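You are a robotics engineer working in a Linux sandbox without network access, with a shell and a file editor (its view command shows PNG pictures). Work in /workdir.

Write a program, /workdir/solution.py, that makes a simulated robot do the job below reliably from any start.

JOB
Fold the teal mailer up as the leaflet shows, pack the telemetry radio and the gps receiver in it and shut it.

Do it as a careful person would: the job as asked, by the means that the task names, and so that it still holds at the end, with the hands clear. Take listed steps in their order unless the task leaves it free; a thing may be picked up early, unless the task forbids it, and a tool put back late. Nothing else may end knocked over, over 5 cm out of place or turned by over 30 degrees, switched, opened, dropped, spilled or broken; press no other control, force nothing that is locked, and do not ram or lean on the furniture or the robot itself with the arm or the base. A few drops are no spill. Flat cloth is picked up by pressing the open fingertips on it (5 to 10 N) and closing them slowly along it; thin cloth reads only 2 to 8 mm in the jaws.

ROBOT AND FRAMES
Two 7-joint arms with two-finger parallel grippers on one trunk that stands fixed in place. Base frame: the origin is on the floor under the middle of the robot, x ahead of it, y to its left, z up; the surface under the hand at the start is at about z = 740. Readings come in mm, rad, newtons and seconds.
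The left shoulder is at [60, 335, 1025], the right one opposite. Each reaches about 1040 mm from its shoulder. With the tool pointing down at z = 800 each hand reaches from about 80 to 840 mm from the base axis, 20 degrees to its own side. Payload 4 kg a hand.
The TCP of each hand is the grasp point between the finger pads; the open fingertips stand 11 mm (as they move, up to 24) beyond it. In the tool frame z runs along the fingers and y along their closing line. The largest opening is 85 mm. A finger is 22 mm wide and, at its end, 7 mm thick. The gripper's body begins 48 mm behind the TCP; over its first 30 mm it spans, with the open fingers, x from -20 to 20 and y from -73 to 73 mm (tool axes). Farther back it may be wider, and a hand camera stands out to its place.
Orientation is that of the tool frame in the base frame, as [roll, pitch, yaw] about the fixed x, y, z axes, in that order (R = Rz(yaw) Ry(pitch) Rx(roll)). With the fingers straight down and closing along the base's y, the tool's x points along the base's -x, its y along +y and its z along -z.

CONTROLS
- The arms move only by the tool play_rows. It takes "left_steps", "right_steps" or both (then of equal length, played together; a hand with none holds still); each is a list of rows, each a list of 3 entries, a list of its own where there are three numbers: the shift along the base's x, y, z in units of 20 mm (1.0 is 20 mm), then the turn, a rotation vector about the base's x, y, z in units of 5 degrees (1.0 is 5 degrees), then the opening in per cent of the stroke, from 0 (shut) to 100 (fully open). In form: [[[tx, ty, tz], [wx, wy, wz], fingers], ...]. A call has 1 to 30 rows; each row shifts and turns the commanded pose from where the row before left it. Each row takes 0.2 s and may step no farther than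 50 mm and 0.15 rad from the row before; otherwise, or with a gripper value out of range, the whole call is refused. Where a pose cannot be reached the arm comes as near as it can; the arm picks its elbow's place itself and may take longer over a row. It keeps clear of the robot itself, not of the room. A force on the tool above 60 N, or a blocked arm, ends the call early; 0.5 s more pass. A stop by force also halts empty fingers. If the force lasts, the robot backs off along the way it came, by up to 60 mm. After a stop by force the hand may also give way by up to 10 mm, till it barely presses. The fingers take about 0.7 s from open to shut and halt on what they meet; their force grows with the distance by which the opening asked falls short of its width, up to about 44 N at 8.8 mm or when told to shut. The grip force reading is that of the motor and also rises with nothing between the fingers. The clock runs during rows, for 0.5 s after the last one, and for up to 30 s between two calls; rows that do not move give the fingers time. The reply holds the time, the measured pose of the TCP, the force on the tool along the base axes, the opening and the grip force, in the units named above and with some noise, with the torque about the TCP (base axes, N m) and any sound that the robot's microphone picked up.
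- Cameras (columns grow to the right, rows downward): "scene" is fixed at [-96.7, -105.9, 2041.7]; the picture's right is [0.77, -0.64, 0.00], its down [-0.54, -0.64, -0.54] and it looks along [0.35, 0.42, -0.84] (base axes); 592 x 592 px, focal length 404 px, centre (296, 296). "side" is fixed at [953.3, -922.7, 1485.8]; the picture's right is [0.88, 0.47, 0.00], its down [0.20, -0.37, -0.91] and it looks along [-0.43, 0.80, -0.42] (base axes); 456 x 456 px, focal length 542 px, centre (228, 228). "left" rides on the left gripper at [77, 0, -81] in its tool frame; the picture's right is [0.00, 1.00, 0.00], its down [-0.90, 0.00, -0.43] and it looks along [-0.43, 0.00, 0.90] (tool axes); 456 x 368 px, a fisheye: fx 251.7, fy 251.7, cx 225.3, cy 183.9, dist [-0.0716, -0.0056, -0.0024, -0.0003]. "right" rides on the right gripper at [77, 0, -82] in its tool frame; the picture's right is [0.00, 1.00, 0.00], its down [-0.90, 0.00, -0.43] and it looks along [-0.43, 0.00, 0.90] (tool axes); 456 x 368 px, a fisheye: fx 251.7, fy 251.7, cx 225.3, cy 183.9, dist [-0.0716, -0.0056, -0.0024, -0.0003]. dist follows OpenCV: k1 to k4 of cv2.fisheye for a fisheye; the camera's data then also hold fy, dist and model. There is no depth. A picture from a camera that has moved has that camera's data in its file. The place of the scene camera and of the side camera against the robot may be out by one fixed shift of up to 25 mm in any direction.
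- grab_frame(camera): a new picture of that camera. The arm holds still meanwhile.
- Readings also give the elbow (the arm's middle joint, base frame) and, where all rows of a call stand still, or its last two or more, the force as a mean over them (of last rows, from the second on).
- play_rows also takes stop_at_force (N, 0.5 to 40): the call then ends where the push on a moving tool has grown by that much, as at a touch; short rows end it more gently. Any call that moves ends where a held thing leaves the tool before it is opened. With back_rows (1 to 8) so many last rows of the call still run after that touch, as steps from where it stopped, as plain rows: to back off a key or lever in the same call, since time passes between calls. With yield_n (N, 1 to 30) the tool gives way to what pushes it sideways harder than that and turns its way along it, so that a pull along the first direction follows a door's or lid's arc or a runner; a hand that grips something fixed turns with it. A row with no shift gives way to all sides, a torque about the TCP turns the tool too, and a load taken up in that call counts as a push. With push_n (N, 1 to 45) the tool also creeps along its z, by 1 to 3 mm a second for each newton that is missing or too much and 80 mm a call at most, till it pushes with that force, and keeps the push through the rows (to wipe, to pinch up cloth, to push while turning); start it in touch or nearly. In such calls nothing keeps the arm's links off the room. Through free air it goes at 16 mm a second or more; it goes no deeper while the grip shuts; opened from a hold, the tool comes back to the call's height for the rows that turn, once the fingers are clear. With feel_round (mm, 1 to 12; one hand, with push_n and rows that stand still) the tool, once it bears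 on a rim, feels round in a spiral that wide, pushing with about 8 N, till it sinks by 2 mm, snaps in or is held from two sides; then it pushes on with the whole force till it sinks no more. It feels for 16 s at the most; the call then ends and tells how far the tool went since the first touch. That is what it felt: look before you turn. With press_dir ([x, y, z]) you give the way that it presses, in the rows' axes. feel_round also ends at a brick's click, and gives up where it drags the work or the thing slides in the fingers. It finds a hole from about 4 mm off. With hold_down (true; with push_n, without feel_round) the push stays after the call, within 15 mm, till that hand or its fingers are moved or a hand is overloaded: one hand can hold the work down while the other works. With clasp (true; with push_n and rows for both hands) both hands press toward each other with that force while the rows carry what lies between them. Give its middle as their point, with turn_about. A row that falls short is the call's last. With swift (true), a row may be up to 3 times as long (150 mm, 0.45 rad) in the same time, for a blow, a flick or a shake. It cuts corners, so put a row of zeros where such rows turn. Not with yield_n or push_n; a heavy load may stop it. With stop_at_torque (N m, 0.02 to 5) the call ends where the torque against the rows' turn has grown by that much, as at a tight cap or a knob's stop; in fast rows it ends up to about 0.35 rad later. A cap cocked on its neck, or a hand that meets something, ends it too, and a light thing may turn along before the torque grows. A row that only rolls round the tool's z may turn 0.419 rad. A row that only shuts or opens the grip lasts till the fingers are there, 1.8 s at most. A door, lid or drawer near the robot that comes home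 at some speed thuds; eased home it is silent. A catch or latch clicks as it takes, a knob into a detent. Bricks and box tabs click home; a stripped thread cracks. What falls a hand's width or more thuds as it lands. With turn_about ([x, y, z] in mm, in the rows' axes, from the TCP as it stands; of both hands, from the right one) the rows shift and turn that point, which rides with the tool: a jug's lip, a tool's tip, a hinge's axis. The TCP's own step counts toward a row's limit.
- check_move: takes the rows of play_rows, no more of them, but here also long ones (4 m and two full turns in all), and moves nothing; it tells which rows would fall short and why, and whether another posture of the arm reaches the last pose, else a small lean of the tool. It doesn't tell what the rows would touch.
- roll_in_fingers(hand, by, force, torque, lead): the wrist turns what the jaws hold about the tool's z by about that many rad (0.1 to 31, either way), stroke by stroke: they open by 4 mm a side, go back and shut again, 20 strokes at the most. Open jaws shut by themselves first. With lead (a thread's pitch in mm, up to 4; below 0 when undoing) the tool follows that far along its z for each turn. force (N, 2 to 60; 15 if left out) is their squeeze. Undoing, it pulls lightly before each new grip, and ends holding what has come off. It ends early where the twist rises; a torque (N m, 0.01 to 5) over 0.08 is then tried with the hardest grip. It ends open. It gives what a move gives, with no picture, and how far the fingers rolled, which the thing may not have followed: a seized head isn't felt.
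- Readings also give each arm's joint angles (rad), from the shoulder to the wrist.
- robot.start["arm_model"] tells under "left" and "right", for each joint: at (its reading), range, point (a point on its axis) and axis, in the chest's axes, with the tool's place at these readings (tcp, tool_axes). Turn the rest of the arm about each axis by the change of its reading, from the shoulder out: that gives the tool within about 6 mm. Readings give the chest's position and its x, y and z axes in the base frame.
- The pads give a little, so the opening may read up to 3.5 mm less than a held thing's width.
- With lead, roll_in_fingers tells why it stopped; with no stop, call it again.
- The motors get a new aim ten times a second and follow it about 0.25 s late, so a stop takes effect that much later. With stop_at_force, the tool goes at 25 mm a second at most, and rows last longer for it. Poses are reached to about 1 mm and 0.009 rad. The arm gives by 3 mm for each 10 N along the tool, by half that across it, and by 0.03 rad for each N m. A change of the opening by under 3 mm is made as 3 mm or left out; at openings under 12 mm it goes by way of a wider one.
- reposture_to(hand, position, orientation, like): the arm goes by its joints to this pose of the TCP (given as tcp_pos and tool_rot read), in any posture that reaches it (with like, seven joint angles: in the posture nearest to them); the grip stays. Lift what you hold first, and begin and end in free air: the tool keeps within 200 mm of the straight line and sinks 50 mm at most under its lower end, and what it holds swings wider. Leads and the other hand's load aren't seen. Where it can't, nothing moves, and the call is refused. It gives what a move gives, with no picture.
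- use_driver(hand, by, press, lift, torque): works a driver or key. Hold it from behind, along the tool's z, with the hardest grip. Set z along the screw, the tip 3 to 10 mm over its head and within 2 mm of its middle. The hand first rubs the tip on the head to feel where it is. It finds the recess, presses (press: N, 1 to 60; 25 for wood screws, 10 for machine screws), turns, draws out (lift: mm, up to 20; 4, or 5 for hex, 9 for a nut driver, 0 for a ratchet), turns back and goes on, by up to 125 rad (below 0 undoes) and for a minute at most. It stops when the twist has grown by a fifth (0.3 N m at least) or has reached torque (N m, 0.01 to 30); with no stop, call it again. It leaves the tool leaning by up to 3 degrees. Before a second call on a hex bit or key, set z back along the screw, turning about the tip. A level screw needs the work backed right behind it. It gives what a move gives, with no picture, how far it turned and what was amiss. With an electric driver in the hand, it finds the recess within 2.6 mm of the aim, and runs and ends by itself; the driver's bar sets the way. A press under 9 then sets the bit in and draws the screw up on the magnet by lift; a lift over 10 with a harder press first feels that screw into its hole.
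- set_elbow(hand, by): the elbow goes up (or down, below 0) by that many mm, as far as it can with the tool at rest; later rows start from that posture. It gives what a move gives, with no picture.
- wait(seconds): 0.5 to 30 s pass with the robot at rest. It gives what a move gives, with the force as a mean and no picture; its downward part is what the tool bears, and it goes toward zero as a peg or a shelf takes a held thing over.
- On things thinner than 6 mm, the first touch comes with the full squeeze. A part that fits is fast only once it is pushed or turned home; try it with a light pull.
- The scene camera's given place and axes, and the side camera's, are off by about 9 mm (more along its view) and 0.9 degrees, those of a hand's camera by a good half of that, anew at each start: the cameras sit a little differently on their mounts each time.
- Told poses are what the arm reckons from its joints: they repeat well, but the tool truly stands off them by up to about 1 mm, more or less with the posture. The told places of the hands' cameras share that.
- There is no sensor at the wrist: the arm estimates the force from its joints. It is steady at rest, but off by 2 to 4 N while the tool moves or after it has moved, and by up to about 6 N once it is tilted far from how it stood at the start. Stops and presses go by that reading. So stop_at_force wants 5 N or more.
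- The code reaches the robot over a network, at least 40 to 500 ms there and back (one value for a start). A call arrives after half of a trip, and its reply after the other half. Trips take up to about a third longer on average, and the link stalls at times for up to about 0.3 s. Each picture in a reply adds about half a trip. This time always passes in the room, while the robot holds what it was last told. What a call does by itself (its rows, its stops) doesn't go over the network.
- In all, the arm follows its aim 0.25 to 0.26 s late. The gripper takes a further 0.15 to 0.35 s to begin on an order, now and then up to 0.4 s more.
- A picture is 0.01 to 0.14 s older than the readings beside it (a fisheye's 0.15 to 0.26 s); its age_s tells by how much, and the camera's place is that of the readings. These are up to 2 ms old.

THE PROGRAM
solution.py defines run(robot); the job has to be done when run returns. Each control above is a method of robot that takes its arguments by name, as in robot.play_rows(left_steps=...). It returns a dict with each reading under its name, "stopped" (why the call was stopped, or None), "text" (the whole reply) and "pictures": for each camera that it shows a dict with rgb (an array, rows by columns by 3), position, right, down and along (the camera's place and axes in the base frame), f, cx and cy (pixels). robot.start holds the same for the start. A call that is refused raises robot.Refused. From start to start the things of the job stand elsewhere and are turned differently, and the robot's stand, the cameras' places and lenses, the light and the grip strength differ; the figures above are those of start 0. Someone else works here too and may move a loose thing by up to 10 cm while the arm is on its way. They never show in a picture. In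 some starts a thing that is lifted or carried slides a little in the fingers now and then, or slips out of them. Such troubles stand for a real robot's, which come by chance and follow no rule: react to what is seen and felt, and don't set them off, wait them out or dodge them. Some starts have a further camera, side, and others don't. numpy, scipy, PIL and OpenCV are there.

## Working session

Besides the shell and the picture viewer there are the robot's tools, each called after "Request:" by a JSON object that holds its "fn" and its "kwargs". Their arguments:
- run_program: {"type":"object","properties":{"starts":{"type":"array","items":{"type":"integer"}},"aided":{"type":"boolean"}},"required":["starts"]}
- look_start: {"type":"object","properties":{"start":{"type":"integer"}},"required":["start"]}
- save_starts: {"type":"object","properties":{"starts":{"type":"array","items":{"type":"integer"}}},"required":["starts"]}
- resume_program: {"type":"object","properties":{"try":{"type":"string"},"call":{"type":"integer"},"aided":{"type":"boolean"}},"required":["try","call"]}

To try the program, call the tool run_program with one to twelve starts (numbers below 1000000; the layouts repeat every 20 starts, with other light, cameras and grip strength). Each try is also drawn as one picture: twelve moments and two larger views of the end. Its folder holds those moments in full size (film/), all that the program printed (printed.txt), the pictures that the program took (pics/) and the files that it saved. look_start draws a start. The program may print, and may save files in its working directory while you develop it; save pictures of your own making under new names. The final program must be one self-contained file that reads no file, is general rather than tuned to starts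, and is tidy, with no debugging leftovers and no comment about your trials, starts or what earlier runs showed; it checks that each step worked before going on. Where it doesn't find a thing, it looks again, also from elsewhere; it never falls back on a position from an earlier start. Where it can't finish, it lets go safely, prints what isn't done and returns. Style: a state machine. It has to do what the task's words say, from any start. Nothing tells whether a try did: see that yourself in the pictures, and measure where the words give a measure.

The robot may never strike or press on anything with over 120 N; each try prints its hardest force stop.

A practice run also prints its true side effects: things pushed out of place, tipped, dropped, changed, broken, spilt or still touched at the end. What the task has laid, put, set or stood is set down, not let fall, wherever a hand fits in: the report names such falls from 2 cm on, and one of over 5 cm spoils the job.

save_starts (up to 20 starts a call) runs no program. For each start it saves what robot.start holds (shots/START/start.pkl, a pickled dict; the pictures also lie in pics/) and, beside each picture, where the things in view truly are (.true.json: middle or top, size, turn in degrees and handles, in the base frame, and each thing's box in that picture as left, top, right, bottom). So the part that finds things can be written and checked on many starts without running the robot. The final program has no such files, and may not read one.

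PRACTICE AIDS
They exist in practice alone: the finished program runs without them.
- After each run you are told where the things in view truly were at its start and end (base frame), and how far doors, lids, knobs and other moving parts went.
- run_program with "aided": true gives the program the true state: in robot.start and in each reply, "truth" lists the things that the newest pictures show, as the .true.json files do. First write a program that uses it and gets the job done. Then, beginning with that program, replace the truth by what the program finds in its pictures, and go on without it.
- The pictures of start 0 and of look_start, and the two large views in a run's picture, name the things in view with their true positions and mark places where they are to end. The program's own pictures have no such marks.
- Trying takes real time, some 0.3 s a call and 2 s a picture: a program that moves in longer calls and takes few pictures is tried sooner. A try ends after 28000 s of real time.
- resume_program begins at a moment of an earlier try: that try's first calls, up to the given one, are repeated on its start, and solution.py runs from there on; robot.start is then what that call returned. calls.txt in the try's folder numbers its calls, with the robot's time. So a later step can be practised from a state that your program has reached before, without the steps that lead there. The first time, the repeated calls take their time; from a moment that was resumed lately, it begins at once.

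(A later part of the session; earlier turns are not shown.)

```bash
cd /workdir && ls && wc -l src/*.py && ls runs | tail -40
```

```text
build.py
camlib.py
dev
dryf
dv
lf
ll
pics
runs
shots
solution.py
src
start0
summ.py
summ2
v
  228 src/a_base.py
  106 src/b_model.py
  202 src/c_sight.py
  240 src/d_bench.py
  299 src/e_strokes.py
  636 src/f_job.py
 1711 total
045_start13
046_start13
047_start11
048_start11
049_start5
050_start5
051_start102
051_start111
051_start114
051_start115
051_start116
051_start117
051_start118
051_start119
052_start116
053_start116
054_start102
055_start116
056_start118
057_start118
058_start200
058_start201
058_start202
058_start203
058_start204
058_start205
058_start206
058_start207
058_start208
058_start209
059_start210
059_start211
059_start212
059_start213
059_start214
059_start215
059_start216
059_start217
059_start218
059_start219
```

```bash
cd /workdir && cat src/f_job.py
```

```text
from e_strokes import *
# ---------------------------------------------------------------- taking hold of the items

HOME = Way((300, 460, 300), stance(camera=-125), STROKE)
HOME_JOINTS = (-0.65, 0.4, -1.05, 1.55, 0.35, 1.4, 2.1)
OVERVIEWS = Way((430, 400, 310), stance(camera=-125), STROKE), Way((170, 370, 310), stance(), STROKE)
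INSPECTIONS = (eye(vec(40, 580, 0), stance(15, -90), 350), eye(vec(0, 490, 0), stance(25, -45, -135), 290),
               eye(vec(0, 510, 0), stance(22, 0, 180), 330))
PACKING_LEAN = {RADIO: 12.0, GPS: 19.0}
GRIP_AHEAD = {RADIO: 9.0, GPS: 0.0}


def grip_point(item):
    return placed((GRIP_AHEAD[item.kind], 0), item.pose)


def grip_on(item, camera, lean):
    """The hand shut on an item, with its camera at a heading and its wrist leant that way."""
    return standing(*grip_point(item), stance(lean, camera, camera), item.kind.width, 3.5)


def opened(way, gap):
    """The same pose of the wrist with another opening."""
    return Way(way.tcp + way.axes[:, 2] * tip_reach(gap), way.axes, gap)


def inward(way, side):
    """How far the camera is turned inward from the way to the shoulder, near which the wrist's roll ends."""
    to_shoulder = heading(SHOULDER * (side, 1, 1) - way.tip)
    return (side * (to_shoulder - heading(way.axes[:, 0])) + 90) % 360 - 90


def hand_balls(way):
    """Centres and radii of balls that roughly fill a hand."""
    balls = [(0, 0, -110, 44), (0, 0, -180, 50), (81, 0, -90, 28)]
    for sign in (1, -1):
        balls += [(0, sign * (way.gap / 2 + 2), 10, 10), (0, sign * (way.gap / 2 + 15), -28, 18),
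                  (0, sign * 48, -68, 21)]
    balls = np.array(balls)
    return way.tcp + balls[:, :3] @ way.axes.T, balls[:, 3]


# ---------------------------------------------------------------- the job

TRIES = {'slide': 24, 'check': 12, 'survey': 8, 'bend_front': 8}


class Job:
    """A state machine. After each action the hands look, and what they see decides the next state."""

    def __init__(self, robot):
        self.arms = Arms(robot)
        self.mounts = {side: np.zeros(6) for side in HAND}
        self.shape, self.bench, self.views = Shape(vec(0, 500, 0), {}), None, []
        self.lid_side = self.lid_pose = self.wall_pose = None
        self.items, self.berths, self.packed, self.seated = {}, {}, {}, set()
        self.legs, self.packing_side, self.carrier, self.lid_home = [], None, None, False
        self.state, self.tries, self.worked = ('survey',), Counter(), {}

    # ------------------------------------------------------------ moving

    def go(self, paths):
        paths = {side: self.round_lid(side, path[0]) + path + path[-1:] for side, path in paths.items()}
        self.arms.play(paths, free=True)

    def round_lid(self, side, goal):
        """A waypoint for a hand that turns its camera between inward and forward, clear of the raised lid."""
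        ends = [way.placed(inverse(self.shape.pose)).on(side) for way in (self.arms.aim[side], goal)]
        inward_ends = sum(abs(heading(way.axes[:, 0])) > 150 for way in ends)
        if self.flat() or inward_ends != 1 or min(way.tip[0] for way in ends) > 185:
            return []
        return [CORNER.by(gap=ends[1].gap).on(side).placed(self.shape.pose)]

    def perform(self, side, moves, afresh=True):
        for number, (ways, step, pause) in enumerate(moves):
            path = [way.on(side).placed(self.shape.pose) for way in ways]
            if afresh and number == 0:
                self.arms.play({side: self.round_lid(side, path[0]) + path}, step, free=True)
            else:
                self.arms.play({side: path}, step)
            if pause:
                self.arms.wait(pause)

    def press(self, ways, newtons):
        """Bear down from poses that just touch, and go on bearing down."""
        self.arms.play({side: [way.by(z=22)] for side, way in ways.items()}, free=True)
        if not self.arms.play({side: [way.by(z=4)] for side, way in ways.items()}, touch=14):
            raise Trouble('something lies under the fingertips')
        idle = {side: self.arms.force(side)[2] for side in ways}
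        depth = dict.fromkeys(ways, 0.45 * newtons)
        for _ in range(3):
            self.arms.play({side: [way.by(z=-depth[side])] * 3 for side, way in ways.items()}, step=4)
            missing = {side: newtons - self.arms.force(side)[2] + idle[side] for side in ways}
            if max(map(abs, missing.values())) < 4:
                break
            depth = {side: min(depth[side] + 0.5 * missing[side], 0.8 * newtons + 2) for side in ways}

    def hold(self, side, way, newtons, come=()):
        self.perform(side, [move(*come, way.by(z=60))])
        self.press({side: way.on(side).placed(self.shape.pose)}, newtons)

    def withdraw(self, *sides, away=(0, 0, 70)):
        """Let go, and draw away."""
        paths = {}
        for side in sides:
            aim, now = self.arms.aim[side], self.arms.measured(side)
            eased = aim.by(z=max(now.tip[2] - aim.tip[2], 0) + 3)
            if now.gap > aim.gap + 4:
                eased = opened(eased, min(now.gap + 16, STROKE))
            paths[side] = [eased] * 3 + [eased.by(z=6), eased.by(side * away[0], away[1], 6 + away[2])]
        self.arms.play(paths, step=25, free=True)

    def post(self, side):
        angle = np.clip(self.shape.pose[2], -12, 12) * (abs(self.shape.pose[2]) < 45)
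        return POST.on(side).placed((*placed((0, 15), self.shape.pose), angle))

    def rest(self, *sides):
        self.go({side: [self.post(side)] for side in sides})

    # ------------------------------------------------------------ looking

    def view(self, side):
        return View(self.arms.picture(side), side, self.mounts[side])

    def survey(self):
        """Look over the bench with both hands; the blank's known outline calibrates their cameras."""
        for side in HAND:
            here = self.arms.aim[side]
            try:
                self.go({side: [Way(HOME.on(side).tip, here.axes, STROKE)]})
            except Trouble:
                self.arms.settle(side)
        for side in HAND:
            self.arms.reposture(side, HOME.on(side), HOME_JOINTS)
        views, ahead = [], 45 * ((self.tries['survey',] - 1) % 3)
        for way in OVERVIEWS + (HOME,):
            self.go({side: [way.by(y=ahead).on(side)] for side in HAND})
            views += [self.view(side) for side in HAND]
        if self.flat() and not self.worked:
            for side in HAND:
                for way in INSPECTIONS:
                    self.go({side: [way.on(side)]})
                    views.append(self.view(side))
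                self.go({side: [HOME.on(side)]})
            fit = search(views[2:], Shape(vec(0, 500, 0), self.shape.angles), 340, 180)
            fit = refine(views, fit.shape, calibrate=True, reaches=(12, 9, 5, 3, 2, 2))
            if fit.edges < 600 or fit.share < 0.8:
                raise Trouble('the flat mailer is not seen clearly')
            self.shape, self.bench = fit.shape, Bench(views, fit.shape)
            self.find_items(views)
            self.bench.mark_clutter(self.items.values())
            self.lid_side, self.lid_pose = lid_station(self.bench)
            self.wall_pose, self.legs = wall_station(self.bench), []
        else:
            self.shape = search(views, self.shape, 200, 60).shape
            self.find_items(views)
            self.check()

    def find_items(self, views):
        for kind in {RADIO, GPS} - set(self.packed):
            item = spot(views, kind, (0, 550), 600, self.bench)
            if item:
                self.items[kind] = item

    def look(self, hopeful=True):
        """Measure the mailer's pose, and the creases that have just been worked."""
        views = []
        for side in HAND:
            if {('wing', side), ('back ear', side)} & set(self.worked):
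                self.rest(-side)
                self.perform(side, [move(FRONT, FRONT)])
                views.append(self.view(side))
        self.rest(*HAND)
        self.views = [self.view(side) for side in HAND]
        expected = self.shape.bent(self.worked) if hopeful else self.shape
        self.shape = measure(self.views + views, expected, {*self.worked, *self.loose()})
        self.worked = {}

    def loose(self):
        """The folded creases that nothing holds yet."""
        walls = [] if self.flat() else ['lid'] if self.seated else ['back', 'lid']
        return walls + [ear for side in set(HAND) - self.seated for ear in ears(side) if self.shape.angle(ear) > 30]

    def check(self):
        self.look(hopeful=False)
        for kind in set(self.berths) - set(self.packed):
            self.find_inside(kind)

    def find_inside(self, kind):
        """Each hand sees the far half of the mailer's floor. Returns whether the item is there."""
        for view in self.views:
            seen = spot([view], kind, self.shape.pose, 130, self.shape, CARD + 3)
            if seen and view.side * placed(seen.pose[:2], inverse(self.shape.pose))[0] < 8:
                self.items[kind] = seen
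                return True
        return False

    def flat(self):
        return bool(self.shape.angle('back') < 10)

    # ------------------------------------------------------------ sliding the mailer

    def off(self, pose):
        """How far the mailer is from a pose, in units of what is tolerated."""
        miss = self.shape.pose - pose
        return max(abs(miss[0]) / 16, abs(miss[1]) / 10, abs(wrap(miss[2])) / 3.5)

    def slide(self):
        """One stroke toward the next pose on the way, with both hands bearing on the card."""
        start, end = self.shape.pose, self.legs[0]
        if self.flat() and abs(wrap(end[2] - start[2])) > 50:
            poses = poses_between(start, end)
            end = poses[int(len(poses) * 50 / abs(wrap(end[2] - start[2]))) - 1]
        pivot = vec(0, 10 if self.flat() else -32 if self.seated else -15)
        shift, angle = placed(pivot, end) - placed(pivot, start), wrap(end[2] - start[2])
        across = -angle / 2 if self.flat() else start[2]
        shares = 1.12 * np.linspace(0, 1, int(max(np.linalg.norm(shift) / 12, abs(angle) / 6)) + 4)
        poses = [(*(placed(pivot, start) + k * shift), across + k * angle) for k in shares]
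        paths = {}
        for side in HAND:
            if side in self.seated:
                paths[side] = [wall_corner(22, 87).by(y=-pivot[1]).on(side).placed(pose) for pose in poses]
            else:
                spots = [placed((side * (105 if self.flat() else 125), 0), pose) for pose in poses]
                paths[side] = [standing(x, y, stance(camera=-90 - 20 * side)) for x, y in spots]
        self.go({side: [path[0].by(side * 40, -20, 90)] for side, path in paths.items()})
        self.press({side: path[0] for side, path in paths.items()}, 14)
        self.arms.play({side: [way.by(z=self.arms.aim[side].tip[2] - path[0].tip[2]) for way in path]
                        for side, path in paths.items()})
        self.withdraw(*HAND)
        self.shape = Shape(vec(*end), self.shape.angles)
        self.look()

    # ------------------------------------------------------------ folding

    def dwell(self, seconds):
        return min(seconds * self.tries[self.state], 20)

    def hold_floor(self, side, newtons, y):
        axes = stance(28)
        self.hold(side, standing(55, y, axes), newtons, come=[Way((130, -10, 140), axes)])

    def bend_tuck(self):
        side, self.worked = self.lid_side, {'tuck': 19}
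        self.hold(-side, standing(0, 135, stance(25, -90), STROKE), 32)
        self.perform(side, lift_tuck())
        self.withdraw(-side)
        self.look()

    def raise_lid(self):
        side, axes = self.lid_side, stance(45, 0, 180)
        self.worked = {'back': 84, 'lid': 3, 'tuck': 19}
        self.hold(-side, standing(141, -23, axes, 43), 25, come=[Way((200, -25, 90), axes, 43)])
        self.perform(side, fold_back(self.dwell(6)))
        self.withdraw(-side)
        self.look()

    def bend_front(self):
        self.worked = {'front': 13}
        self.hold_floor(RIGHT, 38, 8)
        self.perform(LEFT, lift_front())
        self.withdraw(RIGHT)
        self.look()

    def raise_front(self):
        self.worked = {'front': 82}
        self.hold_floor(RIGHT, 34, 16)
        self.perform(LEFT, fold_front(self.dwell(6)))
        self.withdraw(RIGHT)
        self.look()

    def bend_inner(self, side):
        axes, self.worked = stance(46), {('inner', side): 19}
        if self.shape.angle(('back ear', side)) > 30:
            self.steady(-side)
        else:
            self.hold(-side, standing(-100, 0, axes), 32, come=[Way((60, -10, 150), axes), Way((-60, -5, 100), axes)])
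        self.perform(side, lift_side())
        self.withdraw(-side)
        self.look()

    def steady(self, side, newtons=25):
        """Keep the mailer in place with this hand while the other works on the other side."""
        if side in self.seated:
            self.perform(side, pinch_wall())
        else:
            self.hold_floor(side, newtons, -8)

    def fold_ears(self, side):
        self.worked = {ear: 94 for ear in ears(side) if self.shape.angle(ear) <= 60}
        ends = [PANELS[ear].parent for ear in self.worked]
        if not self.seated:
            self.worked.update({end: self.shape.angle(end) - 12 for end in ends})
        self.steady(-side, 38)
        for end in ends:
            self.perform(side, fold_ear(self.shape.angles, end, self.dwell(4)))
        self.withdraw(-side)
        self.look()

    def right_walls(self, side):
        self.worked = {'back': 83, 'front': 83, 'lid': 3}
        self.steady(-side)
        top = 92 + 4 * self.tries[self.state]
        if self.shape.angle('back') < 81:
            self.perform(side, right_back(self.shape.angles, top))
        if self.shape.angle('front') < 82:
            self.perform(side, right_front(self.shape.angles, top))
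        self.withdraw(-side)
        self.look()

    def roll_wall(self, side):
        """Roll a side wall over the ears till both tabs click. If it stays flat, the ears are folded anew."""
        self.worked = {(name, side): 90 for name in ('outer', 'top', 'inner')}
        self.steady(-side)
        self.arms.heard = ''
        self.perform(side, roll_side() + straddle_wall())
        for depth in (27, 31, 32, 32):
            self.perform(side, seat_wall(depth), afresh=False)
            if self.arms.heard.count('click') >= 2:
                self.seated.add(side)
                square = 'front', 'back', *ears(side), *self.worked
                self.shape, self.worked = self.shape.bent(dict.fromkeys(square, UPRIGHT)), {}
                break
        self.perform(side, leave_wall(), afresh=False)
        self.withdraw(-side)
        self.look()
        if self.shape.angle(('outer', side)) < 25 and self.tries[self.state] % 2 == 0:
            self.shape = self.shape.bent(dict.fromkeys(ears(side), 0.0))

    # ------------------------------------------------------------ carrying
< truncated lines 331-350 >
...(way, side) - 40) + 0.01 * abs(choice[1])

        return min(((camera, lean) for camera in cameras for lean in leans), key=cost)

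    def side_of(self, item):
        return RIGHT if item.pose[0] > self.shape.pose[0] else LEFT

    def pick(self, kind, side, leans):
        """Hover until the item lies where it is thought to, then grip it. Returns the camera's heading and the lean."""
        for _ in range(5):
            item = self.items[kind]
            camera, lean = self.best_grip(item, side, leans)
            grip = grip_on(item, camera, lean)
            ready = opened(grip, kind.width + 24)
            if self.arms.aim[side].tip[2] > 120:
                self.go({side: [opened(ready, STROKE).by(z=130)]})
            self.go({side: [opened(ready, STROKE).by(z=55)]})
            seen = spot([self.view(side)], kind, item.pose, 140, self.bench)
            if seen is None:
                del self.items[kind]
                raise Trouble(f'the {kind.name} is not where it was')
            self.items[kind] = seen
            if np.linalg.norm(seen.pose[:2] - item.pose[:2]) < 12 and abs(wrap(seen.pose[2] - item.pose[2])) < 15:
                break
        else:
            raise Trouble(f'the {kind.name} does not lie still')
        camera += wrap(seen.pose[2] - item.pose[2])
        grip = grip_on(seen, camera, lean)
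        ready = opened(grip, kind.width + 24)
        self.arms.play({side: [ready.by(z=22)]})
        if not self.arms.play({side: [ready]}, touch=12):
            raise Trouble(f'a finger comes down on something at the {kind.name}')
        self.arms.play({side: [opened(grip, kind.width - 10)] * 3})
        if abs(self.arms.width(side) - kind.width + 1) > 5:
            raise Trouble(f'the {kind.name} is not between the fingers')
        return camera, lean

    def carry(self, kind, side, path):
        """Take what is held through poses of its grip, set it down at the last and let go."""
        path, self.carrier = [opened(way, kind.width - 10) for way in path], side
        held = self.arms.play({side: path[:-1] + [path[-1].by(z=10)]}, step=25, carrying=True)
        if not held or self.arms.width(side) < kind.width - 6:
            self.carrier = None
            del self.items[kind]
            raise Trouble(f'the {kind.name} has slipped out of the fingers')
        self.arms.play({side: [path[-1].by(z=-0.5)]}, touch=9)
        self.carrier = None
        free = opened(self.arms.aim[side], kind.width + 7)
        self.arms.play({side: [free] * 3})
        self.arms.play({side: [free.by(z=20), free.by(*(20 * UP - 85 * free.axes[:, 2]))]}, step=25, free=True)

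    def room(self):
        stations = [self.lid_pose] * self.flat() + [self.wall_pose]
        legs = self.legs + [self.wall_pose] if self.flat() else self.legs
        return elbow_room(self.shape, legs, stations)

    def park(self, kind):
        """Set an item down out of the way, where and how it can be taken for packing."""
        side = self.side_of(self.items[kind])
        camera, lean = self.pick(kind, side, (0, 12, 24, -12))
        item, room = self.items[kind], self.room()
        spare = np.minimum.reduce([room - 30, self.bench.inland - 38, self.bench.clear - 75]
                                  + [other.distance(GRID) - 90 for other in self.items.values() if other is not item])
        span = np.linalg.norm(GRID - SHOULDER[:2] * (side, 1), axis=-1)
        costs = (6 * np.maximum(20 - spare, 0) + 3 * np.maximum(np.abs(span - 500) - 150, 0)
                 + 0.3 * np.linalg.norm(GRID - item.pose[:2], axis=-1))[::3, ::3]
        options = []
        for index in np.argsort(costs, axis=None)[:40]:
            place = GRID[::3, ::3].reshape(-1, 2)[index]
            blocked = shortfall(self.bench.clear, np.linspace(item.pose[:2], place, 20)[3:], 55)
            for angle in (20, 50, 80):
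                toward = heading(SHOULDER[:2] * (side, 1) - place) - side * angle
                moved = Item(kind, vec(*place, wrap(item.pose[2] + toward - camera)))
                faults = blocked + max(0, 5 - moved.least(room)) + max(0, 8 - moved.least(self.bench.inland))
                faults += sum(self.awkwardness(grip_on(moved, toward, tilt), side, kind)
                              for tilt in (lean, PACKING_LEAN[kind]))
                options.append((costs.flat[index] + 6 * faults + 0.05 * abs(wrap(toward - camera)), toward, moved))
        _, toward, moved = min(options, key=lambda option: option[0])
        start, end = grip_on(item, camera, lean), grip_on(moved, toward, lean)
        self.carry(kind, side, [start.by(z=19), end.by(z=19), end])
        self.items[kind] = moved._replace(pose=moved.pose * (1, 1, kind == RADIO))
        self.look()

    def pack(self, kind):
        side = self.side_of(self.items[kind])
        camera, lean = self.pick(kind, side, (PACKING_LEAN[kind],))
        item = self.items[kind]
        if kind == RADIO:
            self.packing_side = side
            y = 3 + 3 * cosd(camera - item.pose[2])
            berth = standing(25.5, y, stance(lean, -124, -124), kind.width, CARD + 3.5).on(side)
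        else:
            berth = standing(26, 15, stance(lean, -125, -125), kind.width, CARD + 3.5).on(-self.packing_side)
        self.berths[kind] = berth
        beside = Way((side * 230, -10, berth.tip[2] + 16), berth.axes, kind.width)
        path = [beside, beside.by(-side * 70, 0, 0), beside.by(-side * 70, 0, 54), berth.by(z=70), berth]
        self.carry(kind, side, [grip_on(item, camera, lean).by(z=19)] + [way.placed(self.shape.pose) for way in path])
        self.check_packing(kind)

    def stow(self, kind):
        """Drag an item that lies astray in the mailer to its berth, by its top."""
        start, end = np.clip(grip_point(self.within(kind)), (-62, -36), (62, 34)), self.berths[kind].tip[:2]
        side = RIGHT if start[0] + end[0] > 0 else LEFT
        top = standing(side * start[0], start[1], stance(20, -60), height=CARD + ITEM_HEIGHT)
        self.hold_corner(-side, 42)
        self.perform(side, [move(Way((150, -40, 160), top.axes), top.by(z=70))])
        self.arms.play({side: [top.by(z=-8).on(side).placed(self.shape.pose)]}, touch=10)
        pressing, shift = self.arms.aim[side].by(z=-3), placed(end - start, (0, 0, self.shape.pose[2]))
        self.arms.play({side: [pressing, pressing.by(*1.1 * shift)]}, step=5)
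        self.withdraw(side)
        self.rest(side)
        self.withdraw(-side)
        self.check_packing(kind)

    def within(self, kind):
        """An item as it lies in the mailer's frame, or None if it has not been put in."""
        pose = self.items[kind].pose
        if kind in self.berths and self.shape.holds(pose):
            return Item(kind, vec(*placed(pose[:2], inverse(self.shape.pose)), pose[2] - self.shape.pose[2]))
        return None

    def check_packing(self, kind):
        self.look()
        if not self.find_inside(kind):
            del self.items[kind]
            raise Trouble(f'the {kind.name} is not seen in the mailer')
        inside, leeway = self.within(kind), 11 + 5 * self.tries['stow', kind] ** 2
        if inside and np.linalg.norm(grip_point(inside) - self.berths[kind].tip[:2]) < leeway:
            self.packed[kind] = inside

    # ------------------------------------------------------------ shutting

    def hold_inside(self, side):
        """Hold the mailer down by the free corner of its floor, or by a wall if an item lies there."""
        way = standing(33, -31, stance(5)) if side != self.packing_side else standing(-37, -31, stance(18))
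        if min(item.distance(way.on(side).tip[:2]) for item in self.packed.values()) > 7:
            self.hold(side, way, 30, come=[way.by(60, 0, 140), way.by(z=100)])
        else:
            self.hold_corner(side, 22)

    def hold_corner(self, side, lean):
        self.hold(side, wall_corner(lean), 26, come=[Way((150, -20, 140), stance(15, -70))])

    def fold_first_wing(self):
        side = self.packing_side
        self.worked = {('wing', side): 102}
        self.hold_inside(-side)
        self.perform(side, fold_wing(self.dwell(4)) + leave_wing())
        self.withdraw(-side)
        self.look()

    def fold_wing_and_tuck(self):
        """The hand that folds the second wing keeps its pinch, so that the lid stands while the tuck flap is bent."""
        side = -self.packing_side
        self.worked = {('wing', side): 102, 'tuck': 57}
        if self.shape.angle(('wing', side)) > 85:
            self.hold_corner(-side, 22)
        else:
            self.hold_inside(-side)
        self.perform(side, fold_wing(self.dwell(2)))
        self.arms.play({side: [self.arms.aim[side].by(z=-4)]})
        self.withdraw(-side)
        self.perform(-side, fold_tuck(self.dwell(2)))
        self.hold_corner(-side, 22)
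        self.perform(side, leave_wing(), afresh=False)
        self.withdraw(-side)
        self.look()

    def shut_lid(self):
        side, self.worked = RIGHT if self.shape.pose[0] > 0 else LEFT, {'lid': 88, 'tuck': 90}
        self.hold_corner(-side, 42)
        self.perform(side, lower_lid(self.shape.angle('lid'), self.shape.angle('tuck')))
        self.withdraw(-side, away=(30, 0, 0))
        self.perform(-side, [move(Way((175, -15, 110), stance(20, -50)))])
        self.rest(-side)
        self.perform(side, sink_lid(), afresh=False)
        self.look()

    def reopen_lid(self):
        side, self.worked = RIGHT if self.shape.pose[0] > 0 else LEFT, {'lid': 5, 'tuck': 45}
        corner = standing(83, -32, stance(40), height=WALL_TOP)
        self.perform(-side, [move(corner.by(100, 0, 70), corner.by(20, 0, 22))])
        self.press({-side: corner.on(-side).placed(self.shape.pose)}, 26)
        self.perform(side, lift_lid(self.shape.angle('lid'), self.shape.angle('tuck')))
        self.withdraw(-side, away=(60, 0, 50))
        self.look()

    def press_lid(self):
        """Push the lid a little past level; it is home where it gives way to that."""
        side, self.worked = RIGHT if self.shape.pose[0] > 0 else LEFT, {'lid': 90}
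        level = standing(0, -36, stance(camera=-110), height=WALL_TOP)
        self.perform(side, [move(level.by(80, -20, 110), level.by(z=45))])
        self.arms.play({side: [level.by(z=-4.5).on(side).placed(self.shape.pose)]}, touch=22)
        self.arms.wait(2)
        self.lid_home = self.arms.measured(side).tip[2] < level.tip[2] + 1
        self.withdraw(side)
        self.look()

    # ------------------------------------------------------------ the states

    def edge_height(self, side):
        return underside(self.shape.angles, ('inner', side), side * 211, 0)[0][2]

    def next_step(self):
        """The first step of the leaflet that is not seen to be done."""
        angle = self.shape.angle
        steps = [(('bend_tuck',), angle('tuck') > 11 or not self.flat()), (('raise_lid',), angle('back') > 60),
                 (('bend_front',), angle('front') > 8), (('raise_front',), angle('front') > 60)]
        steps += [(('bend_inner', side), side in self.seated or self.edge_height(side) > 11) for side in (RIGHT, LEFT)]
        for side in (LEFT, RIGHT):
            steps += [(('fold_ears', side), min(map(angle, ears(side))) > 60),
                      (('right_walls', side), self.seated or min(angle('front'), angle('back')) > 79),
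                      (('roll_wall', side), side in self.seated)]
        steps += [(('stow' if self.within(kind) else 'pack', kind), kind in self.packed) for kind in (RADIO, GPS)]
        if len(self.packed) == 2 and angle('lid') < 25:
            steps += [(('fold_first_wing',), angle(('wing', self.packing_side)) > 85),
                      (('fold_wing_and_tuck',), angle(('wing', -self.packing_side)) > 85 and angle('tuck') > 33),
                      (('shut_lid',), False)]
        steps += [(('reopen_lid',), angle('lid') + angle('tuck') > 150),
                  (('press_lid',), self.lid_home and angle('lid') > 85)]
        return next((step for step, done in steps if not done), None)

    def decide(self):
        if self.bench is None or len(self.items) < 2:
            return 'survey',
        step = self.next_step()
        if step is None:
            return None
        station = self.lid_pose if self.flat() else self.wall_pose
        while self.legs and self.off(self.legs[0]) < (1 if len(self.legs) == 1 else 2):
            self.legs.pop(0)
        if step[0] in ('stow', 'reopen_lid', 'press_lid'):
            return step
        if not self.legs and self.off(station) > (1.2 if self.flat() else 3 if self.seated else 2):
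            self.legs = route(self.bench, self.shape, station)
        room = self.room()
        for kind, item in self.items.items():
            if kind not in self.packed and self.tries['park', kind] < 3:
                side = self.side_of(item)
                grip = grip_on(item, *self.best_grip(item, side, (PACKING_LEAN[kind],)))
                in_the_way = item.least(room) < -10 * self.tries['park', kind]
                if in_the_way or step == ('pack', kind) and self.awkwardness(grip, side, kind) > 0:
                    return 'park', kind
        return ('slide',) if self.legs else step

    def recover(self):
        """Set down what is held, let go and raise both hands."""
        for side in HAND:
            try:
                aim = self.arms.aim[side]
                if side == self.carrier:
                    self.carrier = None
                    self.arms.play({side: [aim.by(z=8 - aim.tip[2])]}, touch=9)
                if aim.tip[2] < 200:
                    self.withdraw(side, away=-60 * aim.axes[:, 2] * (side, 1, 1))
                    self.go({side: [self.arms.aim[side].by(z=max(0, 220 - self.arms.aim[side].tip[2]))]})
            except Trouble:
                self.arms.settle(side)

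    def outstanding(self):
        parts = [] if len(self.seated) == 2 else ['folding the mailer']
        parts += [f'packing the {kind.name}' for kind in (RADIO, GPS) if kind not in self.packed]
        return ', '.join(parts + ['shutting the lid'])

    def run(self):
        while self.state:
            self.tries[self.state] += 1
            if self.tries[self.state] > TRIES.get(self.state[0], 5):
                print(f'"{describe(self.state)}" keeps failing. Not done: {self.outstanding()}.')
                return
            print(describe(self.state))
            try:
                getattr(self, self.state[0])(*self.state[1:])
                self.state = self.decide()
            except Trouble as trouble:
                print(f'  {trouble}')
                self.recover()
                self.state = ('survey',) if self.bench is None or self.state[0] in ('survey', 'check') else ('check',)
        print('The mailer is folded, packed and shut.')


def describe(state):
    return ' '.join([state[0].replace('_', ' ')] + [HAND.get(part) or part.name for part in state[1:]])


def run(robot):
    Job(robot).run()
```

```bash
cd /workdir && sed -n 328,354p src/f_job.py; cat src/d_bench.py
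```

```text
            self.shape = self.shape.bent(dict.fromkeys(ears(side), 0.0))

    # ------------------------------------------------------------ carrying

    def awkwardness(self, way, side, kind):
        """Zero for a pose that the arm takes easily, with the open hand clear of everything else."""
        centres, radii = hand_balls(opened(way, kind.width + 24))
        points = np.concatenate([hull[1] for hull in self.shape.points(HULLS)])
        points = points[points[:, 2] > 6]
        gaps = [on_grid(self.bench.clear, centres) + 0.4 * centres[:, 2] - radii - 10]
        if len(points):
            gaps.append(np.linalg.norm(centres[:, None] - points, axis=-1).min(axis=1) - radii - 5)
        gaps += [np.hypot(np.maximum(item.distance(centres[:, :2]), 0), np.maximum(centres[:, 2] - ITEM_HEIGHT, 0))
                 - radii for item in self.items.values() if item.kind != kind]
        return (max(0, -np.min(gaps)) + max(strain(way, side), strain(way.by(z=60), side))
                + max(0, abs(inward(way, side) - 97) - 92))

    def best_grip(self, item, side, leans):
        cameras = item.pose[2] + vec(0, 180) if item.kind == RADIO else np.arange(-180, 180, 15)

        def cost(choice):
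            way = grip_on(item, *choice)
            return self.awkwardness(way, side, item.kind) + 0.01 * abs(inward(way, side) - 40) + 0.01 * abs(choice[1])

        return min(((camera, lean) for camera in cameras for lean in leans), key=cost)

    def side_of(self, item):
from c_sight import *
# ---------------------------------------------------------------- the bench and the loose things

CELL = 5.0
GRID = np.stack(np.meshgrid(np.arange(-650, 651, CELL), np.arange(100, 1001, CELL)), axis=-1)


def lifted(points, z):
    return np.concatenate([points, np.full(points.shape[:-1] + (1,), float(z))], axis=-1)


def on_grid(field, points):
    cells = (np.asarray(points, float)[..., :2] - GRID[0, 0]) / CELL
    values = ndimage.map_coordinates(field.astype(np.float32), cells.reshape(-1, 2).T[::-1], order=1)
    return values.reshape(cells.shape[:-1])


def footprint(shape):
    mask = np.zeros(GRID.shape[:2], np.uint8)
    for hull in shape.points(HULLS):
        cv2.fillPoly(mask, [np.round((hull[0, :, :2] - GRID[0, 0]) / CELL).astype(np.int32)], 1)
    return mask > 0


def distance_to(mask, cell=CELL):
    return ndimage.distance_transform_edt(~mask) * cell


def parts_of(mask, least):
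    labels = ndimage.label(mask)[0]
    return [labels == k for k in np.flatnonzero(np.bincount(labels.ravel()) >= least) if k > 0]


def convex(mask):
    hull = cv2.convexHull(np.argwhere(mask)[:, ::-1].astype(np.int32))
    return cv2.fillConvexPoly(np.zeros(mask.shape, np.uint8), hull, 1) > 0


def vote(views, feature, points, shown=lambda view: np.ones(view.teal.shape)):
    """The share of the views that show a feature at each point."""
    yes = seen = 0
    for view in views:
        pixels = view.project(points)
        visible = view.read(shown(view), pixels)
        yes, seen = yes + visible * view.read(feature(view), pixels), seen + visible
    return yes / np.maximum(seen, min(len(views), 2.5))


def unhidden(view):
    return ~ndimage.binary_dilation(view.rgb.max(axis=2) < 0.3 * view.level, iterations=5)


def plain(view):
    return view.bare & (ndimage.gaussian_gradient_magnitude(np.log(view.rgb.min(axis=2) + 20), 1.0) < 0.018)


def blackish(view):
    """Dark grey pixels, less those of the fingers, which rise from the picture's lower edge."""
    dark = np.clip((0.85 - view.rgb.max(axis=2) / view.level) / 0.3, 0, 1) * view.neutral
    lower = dark[int(0.56 * len(dark)):]
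    labels = ndimage.label(lower > 0.3)[0]
    lower[np.isin(labels, labels[-1]) & (labels > 0)] = 0
    return dark


class Bench:
    """For each spot, how far it lies within the table's edges, and how far from what must not be touched."""

    def __init__(self, views, shape):
        self.blank, ground = distance_to(footprint(shape)), lifted(GRID, 0)
        self.plain = vote(views, plain, ground, unhidden) > 0.55
        self.printed = (vote(views, lambda view: view.teal, ground, unhidden) > 0.4) & (self.blank > 20)
        table = convex(self.stretch(self.plain))
        self.inland = distance_to(~table) - distance_to(table)
        self.mark_clutter([])

    def holds(self, points):
        return on_grid(self.inland, points) > 0

    def stretch(self, mask):
        """The wide parts of a mask that adjoin the blank."""
        cores = [part for part in parts_of(distance_to(~mask) > 22, 60) if self.blank[part].min() < 45]
        if not cores:
            raise Trouble('no bare table is seen round the mailer')
        return distance_to(np.logical_or.reduce(cores)) <= 27

    def mark_clutter(self, items):
        free = self.plain | (self.blank <= 12) | (self.inland <= 12)
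        for item in items:
            free |= item.distance(GRID) < 20
        clutter = parts_of((self.inland > 12) & ~self.stretch(free) | self.printed, 60)
        self.clear = distance_to(np.logical_or.reduce(clutter)) if clutter else np.full(free.shape, 999.0)


Kind = namedtuple('Kind', 'name width back front')
RADIO = Kind('telemetry radio', 32.0, 29.5, 65.5)
GPS = Kind('gps receiver', 52.0, 26.0, 26.0)
ITEM_HEIGHT = 15.0


class Item(namedtuple('Item', 'kind pose')):
    """A thing to pack. Its pose is the middle of its body and the heading of its antenna, if it has one."""

    def distance(self, points):
        local = placed(points, inverse(self.pose))
        radius = self.kind.width / 2
        along = local[..., 0] - np.clip(local[..., 0], radius - self.kind.back, self.kind.front - radius)
        return np.hypot(along, local[..., 1]) - radius

    def least(self, field):
        """The least value of a field over the bench under the item."""
        return float(np.min(field[self.distance(GRID) < CELL], initial=99))


def spot_receiver(views, grid, cell, allowed):
    """The receiver is a dark disc with something else round it."""
    steps = cell * np.arange(-round(36 / cell), round(36 / cell) + 1)
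    radius = np.hypot(*np.meshgrid(steps, steps))
    disc, ring = (radius < 26) * (radius + 10), (radius > 27) * (radius < 35.0)
    images, scores = [], []
    for view in views:
        pixels = view.project(grid)
        images.append(view.read(blackish(view), pixels))
        scores.append(cv2.filter2D(images[-1], -1, disc / disc.sum())
                      - cv2.filter2D(np.where(view.sees(pixels), images[-1], 1), -1, ring / ring.sum()))
    score = np.sort(scores, axis=0)[-2:].mean(axis=0) * allowed
    if score.max() < 0.42:
        return None
    peak = np.unravel_index(score.argmax(), score.shape)
    best = np.argsort([image[peak] for image in scores])[-2:]
    span = np.linalg.norm(grid - grid[peak], axis=-1)
    blob = (np.mean([images[k] for k in best], axis=0) > 0.5) & (span < 42) | (span < 18)
    blob = distance_to(distance_to(~ndimage.binary_fill_holes(blob), cell) > 12, cell) < 12
    return vec(*grid[blob][:, :2].mean(axis=0), 0)


def spot_radio(views, grid, cell, allowed):
    """The radio is an orange oblong with a black antenna at one end."""
    mask = ndimage.binary_closing((vote(views, lambda view: view.orange, grid) > 0.5) & allowed, iterations=2)
    candidates = []
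    for part in parts_of(ndimage.binary_fill_holes(mask), 1000 / cell ** 2):
        points = grid[part][:, :2]
        spread, axes = np.linalg.eigh(np.cov(points.T))
        wrong = np.abs(np.log(np.sqrt(12 * spread) / (RADIO.width + 2, 2 * RADIO.back + 2))).sum()
        candidates.append((wrong, *points.mean(axis=0), heading(axes[:, 1])))
    if not candidates or min(candidates)[0] > 0.6:
        return None
    pose = vec(*min(candidates)[1:])
    ends = placed([[(way * k, 0, grid[0, 0, 2]) for k in range(36, 62, 2)] for way in (1, -1)], pose)
    ahead, behind = vote(views, blackish, ends).sum(axis=1)
    return vec(*pose[:2], wrap(pose[2] + 180 * (behind > ahead)))


def spot(views, kind, centre, reach, place, rest=0.0):
    """Find an item on the bench or in the mailer, within some reach of a point and at some height."""
    cell = max(1.0, reach / 200)
    steps = np.arange(-reach, reach, cell)
    grid = lifted(np.stack(np.meshgrid(centre[0] + steps, centre[1] + steps), axis=-1), rest + ITEM_HEIGHT / 2)
    pose = (spot_radio if kind == RADIO else spot_receiver)(views, grid, cell, place.holds(grid))
    return None if pose is None else Item(kind, pose)


# ---------------------------------------------------------------- where to work

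SHOULDER, WRIST_BEHIND_TIP = vec(335, 60, 285), 333.0
BLANK = Shape(vec(0, 0, 0), {})
BLANK_MIDDLE, BLANK_RADIUS = vec(0, 50), 233.0


def strain(way, side):
    """By how much a pose has the wrist too far from the shoulder or too near to it."""
    span = np.linalg.norm(way.tip - way.axes[:, 2] * WRIST_BEHIND_TIP - SHOULDER * (side, 1, 1))
    return max(span - 708, 290 - span, 0)


def shortfall(field, points, margin):
    return float(np.maximum(margin - on_grid(field, points), 0).max())


def outline(shape):
    return np.concatenate([hull[0, ::2, :2] for hull in shape.points(HULLS)])


def poses_between(start, end):
    """The blank's poses on its way, turning about its middle."""
    a, b, angle = placed(BLANK_MIDDLE, start), placed(BLANK_MIDDLE, end), wrap(end[2] - start[2])
    count = int(max(np.linalg.norm(b - a) / 10, abs(angle) / 3)) + 2
    return [about(a + k * (b - a), start[2] + k * angle) for k in np.linspace(0, 1, count)]


def about(middle, angle):
    return vec(*(middle - placed(BLANK_MIDDLE, (0, 0, angle))), wrap(angle))


def lid_station(bench):
    """Where the blank lies, and which hand works, while the lid is raised from beyond its far edge."""
    rim = np.concatenate([outline(BLANK), [(x, 305) for x in range(-80, 81, 40)]])

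    def cost(choice):
        side, pose = choice
        ways = {side: Way((-45, 290, 0), stance()), -side: Way((141, -23, 0), stance(45, 0, 180))}
        faults = (shortfall(bench.clear, placed(rim, pose), 12)
                  + shortfall(bench.inland, placed([(-side * 141, -45), (side * 88, -30)], pose), 10)
                  + sum(strain(way.on(hand).placed(pose), hand) for hand, way in ways.items()))
        return 5 * faults + 0.15 * abs(pose[0]) + 0.2 * abs(pose[1] - 400) + 2 * abs(pose[2])

    return min(((side, vec(x, y, -side * angle)) for side in HAND for x in range(-180, 181, 20)
                for y in range(320, 481, 10) for angle in (-6, 0, 6, 12, 18)), key=cost)


def wall_station(bench):
    """Where the mailer stands while its walls are folded, with table under the fingertips round it."""
    def cost(pose):
        faults = (shortfall(bench.clear, placed([(x, y) for x in (-250, 0, 250) for y in (0, 150)], pose), 25)
                  + shortfall(bench.inland, placed([(-240, 0), (240, 0), (-50, -128), (50, -128)], pose), 8))
        return 5 * faults + 0.15 * abs(pose[0]) + 0.5 * abs(pose[1] - 495) + 2 * abs(pose[2])

    return min((vec(x, y, angle) for x in range(-120, 121, 10) for y in range(465, 536, 10)
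                for angle in range(-12, 13, 4)), key=cost)


def route(bench, shape, goal):
    """Poses to slide the mailer through: straight there, or by way of a spot with room to turn."""
    def room(start, end):
        return min(on_grid(bench.clear, outline(Shape(pose, shape.angles))).min() for pose in poses_between(start, end))

    if abs(wrap(goal[2] - shape.pose[2])) < 15 or room(shape.pose, goal) >= min(20, room(shape.pose, shape.pose)):
        return [goal]
    middle = (placed(BLANK_MIDDLE, shape.pose) + placed(BLANK_MIDDLE, goal)) / 2
    faults = np.maximum(BLANK_RADIUS + 25 - bench.clear, 0) + np.maximum(150 - bench.inland, 0)
    hub = GRID.reshape(-1, 2)[np.argmin(5 * faults + np.linalg.norm(GRID - middle, axis=-1))]
    return [about(hub, shape.pose[2]), about(hub, goal[2]), goal]


def elbow_room(shape, legs, stations):
    """For each spot, the room left by the mailer's way and by the fingers round it at its stations."""
    poses = [pose for start, end in zip([shape.pose] + legs, legs) for pose in poses_between(start, end)]
    swept = np.logical_or.reduce([footprint(Shape(pose, shape.angles)) for pose in poses + [shape.pose]])
    worked = np.logical_or.reduce([footprint(Shape(pose, shape.angles)) for pose in stations])
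    return np.minimum(distance_to(swept) - 20, distance_to(worked) - 45)
```

```bash
cd /workdir && cat src/a_base.py; cat runs/059_start213/printed.txt | head -80
```

```text
"""Fold the teal mailer, pack the telemetry radio and the gps receiver in it, and shut it.

Lengths are in mm and angles in degrees. The bench frame has its origin on the table's plane under
the robot, x to the right, y ahead and z up. The mailer's frame has its origin under the middle of
its floor and y toward the lid. Strokes are written for the right side and mirrored for the left.
"""
import itertools
import re
from collections import Counter, namedtuple

import cv2
import numpy as np
from scipy import ndimage
from scipy.spatial.transform import Rotation

RIGHT, LEFT = 1, -1
HAND = {RIGHT: 'right', LEFT: 'left'}
UP = np.array([0.0, 0.0, 1.0])
BENCH_AXES = np.array([[0.0, 1.0, 0.0], [-1.0, 0.0, 0.0], [0.0, 0.0, 1.0]])
BENCH_ORIGIN = np.array([0.0, 0.0, 740.0])
STROKE = 85.0
FINGER_HALF_WIDTH, FINGER_THICKNESS = 11.0, 7.2


class Trouble(Exception):
    """A step did not go as it should; the state machine looks again and decides what to do."""


# ---------------------------------------------------------------- geometry

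def vec(*parts):
    return np.array(parts, float)


def unit(v):
    return np.asarray(v, float) / np.linalg.norm(v)


def sind(a):
    return np.sin(np.radians(a))


def cosd(a):
    return np.cos(np.radians(a))


def heading(v):
    return np.degrees(np.arctan2(v[1], v[0]))


def wrap(a):
    return (a + 180.0) % 360.0 - 180.0


def turn(axis, angle):
    x, y, z = unit(axis)
    cross = np.array([[0, -z, y], [z, 0, -x], [-y, x, 0]])
    return np.eye(3) + sind(angle) * cross + (1 - cosd(angle)) * cross @ cross


def stance(lean=0.0, toward=0.0, camera=-90.0):
    """Tool axes: fingers down and the camera at that heading, then the wrist leant toward a heading."""
    down = np.array([[cosd(camera), sind(camera), 0], [sind(camera), -cosd(camera), 0], [0, 0, -1]])
    return turn((-sind(toward), cosd(toward), 0), lean) @ down


def tip_reach(gap):
    """How far the fingertips stand beyond the TCP at this opening."""
    return np.sqrt(57.49 ** 2 - (gap / 2 - 5.7) ** 2) - 33.0


def tip_radius(axes, direction, gap=0.0):
    """How far the fingertips' corners stand out from their middle along a direction."""
    return (FINGER_HALF_WIDTH * abs(direction @ axes[:, 0])
            + (gap / 2 + FINGER_THICKNESS) * abs(direction @ axes[:, 1]))


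class Way(namedtuple('Way', 'tip axes gap')):
    """A pose of a hand: the point between its fingertips, its axes and its opening."""

    def __new__(cls, tip, axes, gap=0.0):
        return super().__new__(cls, np.asarray(tip, float), axes, float(gap))

    def by(self, x=0.0, y=0.0, z=0.0, gap=None):
        return Way(self.tip + (x, y, z), self.axes, self.gap if gap is None else gap)

    def on(self, side):
        flip = vec(side, 1, 1)
        return Way(self.tip * flip, flip[:, None] * self.axes * vec(1, side, 1), self.gap)

    def placed(self, pose):
        spin = turn(UP, pose[2])
        return Way(spin @ self.tip + (pose[0], pose[1], 0), spin @ self.axes, self.gap)

    @property
    def tcp(self):
        return self.tip - self.axes[:, 2] * tip_reach(self.gap)


def placed(points, pose):
    """Points of a frame with this pose (x, y, heading), in the frame around it."""
    points = np.asarray(points, float)
    n = points.shape[-1]
    return points @ turn(UP, pose[2])[:n, :n].T + vec(pose[0], pose[1], 0)[:n]


def inverse(pose):
    return vec(*placed(-np.asarray(pose[:2], float), (0, 0, -pose[2])), -pose[2])


# ---------------------------------------------------------------- the arms

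class Arms:
    """Turns hand poses in the bench frame into rows, and keeps track of what was last asked."""

    def __init__(self, robot):
        self.robot = robot
        self.state = robot.start
        self.heard = ''
        self.aim = {}
        for side in HAND:
            self.aim[side] = self.measured(side)

    def measured(self, side):
        name = HAND[side]
        axes = BENCH_AXES.T @ Rotation.from_euler('xyz', self.state[name + '_tool_rot']).as_matrix()
        tcp = (self.state[name + '_tcp_pos'] - BENCH_ORIGIN) @ BENCH_AXES
        gap = float(np.clip(self.width(side), 0, STROKE))
        return Way(tcp + axes[:, 2] * tip_reach(gap), axes, gap)

    def width(self, side):
        return self.state[HAND[side] + '_width']

    def force(self, side):
        return np.asarray(self.state[HAND[side] + '_contact_force']) @ BENCH_AXES

    def settle(self, side):
        """Take the measured pose for the commanded one: right in free air and after a stop."""
        now, gap = self.measured(side), self.aim[side].gap
        self.aim[side] = Way(now.tcp + now.axes[:, 2] * tip_reach(gap), now.axes, gap)

    def call(self, control, **arguments):
        try:
            self.state = getattr(self.robot, control)(**arguments)
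        except self.robot.Refused as refusal:
            raise Trouble(f'{control} is refused: {refusal}') from refusal
        self.heard += ' '.join(re.findall(r'heard: (.*)', self.state['text'])) + ' '

    def wait(self, seconds):
        self.call('wait', seconds=seconds)

    @staticmethod
    def rows(start, path, step):
        """For each row: its entries, the pose that it ends in and the number of its waypoint."""
        out = []
        for number, way in enumerate(path):
            shift = way.tcp - start.tcp
            twist = Rotation.from_matrix(way.axes @ start.axes.T).as_rotvec()
            count = int(max(1, np.ceil(np.linalg.norm(shift) / step), np.ceil(np.linalg.norm(twist) / 0.13)))
            marks = np.round(np.outer(np.arange(count + 1) / count, shift), 1)
            for k in range(1, count + 1):
                axes = Rotation.from_rotvec(twist * k / count).as_matrix() @ start.axes
                end = Way(start.tcp + marks[k] + axes[:, 2] * tip_reach(way.gap), axes, way.gap)
                row = [(BENCH_AXES @ (marks[k] - marks[k - 1]) / 20).tolist(),
                       (BENCH_AXES @ np.degrees(twist) / count / 5).tolist(),
                       float(np.clip(100 * way.gap / STROKE, 0, 100))]
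                out.append((row, end, number))
            start = out[-1][1]
        return out

    def play(self, paths, step=40.0, free=False, carrying=False, touch=None):
        """Move one hand or both through waypoints. Returns False where a touch or a loss ended it."""
        paths = {side: list(path) for side, path in paths.items()}
        options = {'stop_at_force': touch} if touch else {}
        for _ in range(40):
            plans = {side: self.rows(self.aim[side], path, step) for side, path in paths.items()}
            longest = max(len(plan) for plan in plans.values())
            count = min(longest, 30)
            for plan in plans.values():
                row, end, number = plan[-1]
                plan += [([[0, 0, 0], [0, 0, 0], row[2]], end, number)] * (longest - len(plan))
            steps = {HAND[side] + '_steps': [p[0] for p in plan[:count]] for side, plan in plans.items()}
            self.call('play_rows', **steps, **options)
            text, stopped = self.state['text'], self.state['stopped']
            broke_off = re.search(r'stopped in row (\d+)', text)
            done = int(broke_off.group(1)) - 1 if stopped and broke_off else count
            for side, plan in plans.items():
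                self.aim[side] = plan[min(done, count - 1)][1]
                paths[side] = paths[side][plan[min(done, longest - 1)][2]:]
                if stopped or 'out of reach' in text:
                    self.settle(side)
            if stopped:
                self.bear_down_again([side for side in HAND if side not in paths])
            if 'held thing left' in text:
                if carrying:
                    return False
            elif stopped and touch:
                return False
            elif stopped or 'out of reach' in text:
                raise Trouble(str(stopped or 'a pose is out of reach'))
            elif count == longest:
                for side in paths if free else ():
                    self.settle(side)
                return True
        raise Trouble('a move does not come to its end')

    def bear_down_again(self, sides):
        """A stop also takes the load off a hand that was holding the work down."""
        for side in sides:
            aim = self.aim[side]
            if self.measured(side).tip[2] - aim.tip[2] > 4 and self.force(side)[2] < 9:
                self.settle(side)
                self.play({side: [aim] * 2}, step=4)

    def reposture(self, side, way, joints):
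        """Go by the joints into the posture nearest to the given one."""
        turned = Rotation.from_matrix(BENCH_AXES @ way.axes).as_euler('xyz')
        self.call('reposture_to', hand=HAND[side], position=(BENCH_AXES @ way.tcp + BENCH_ORIGIN).tolist(),
                  orientation=turned.tolist(), like=list(joints))
        self.settle(side)

    def picture(self, side):
        return self.robot.grab_frame(camera=HAND[side])['pictures'][HAND[side]]


def eye(target, axes, distance, gap=STROKE):
    """The hand's pose from which its camera sees a point well clear of the fingers."""
    return Way(target + axes @ (vec(-77, 0, 81 + tip_reach(gap)) - distance * unit((-0.2, 0, 1))), axes, gap)
survey
park gps receiver
park telemetry radio
  the telemetry radio has slipped out of the fingers
check
survey
park telemetry radio
slide
bend tuck
raise lid
slide
  stopped in row 3 (left hand): the force on the tool passed its limit at 127 N (the readings are from after the stop); the commanded pose is now the measured one
check
slide
bend front
raise front
bend inner right
bend inner left
fold ears left
right walls left
roll wall left
fold ears right
roll wall right
pack telemetry radio
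pack gps receiver
fold first wing
fold wing and tuck
shut lid
press lid
The mailer is folded, packed and shut.
```

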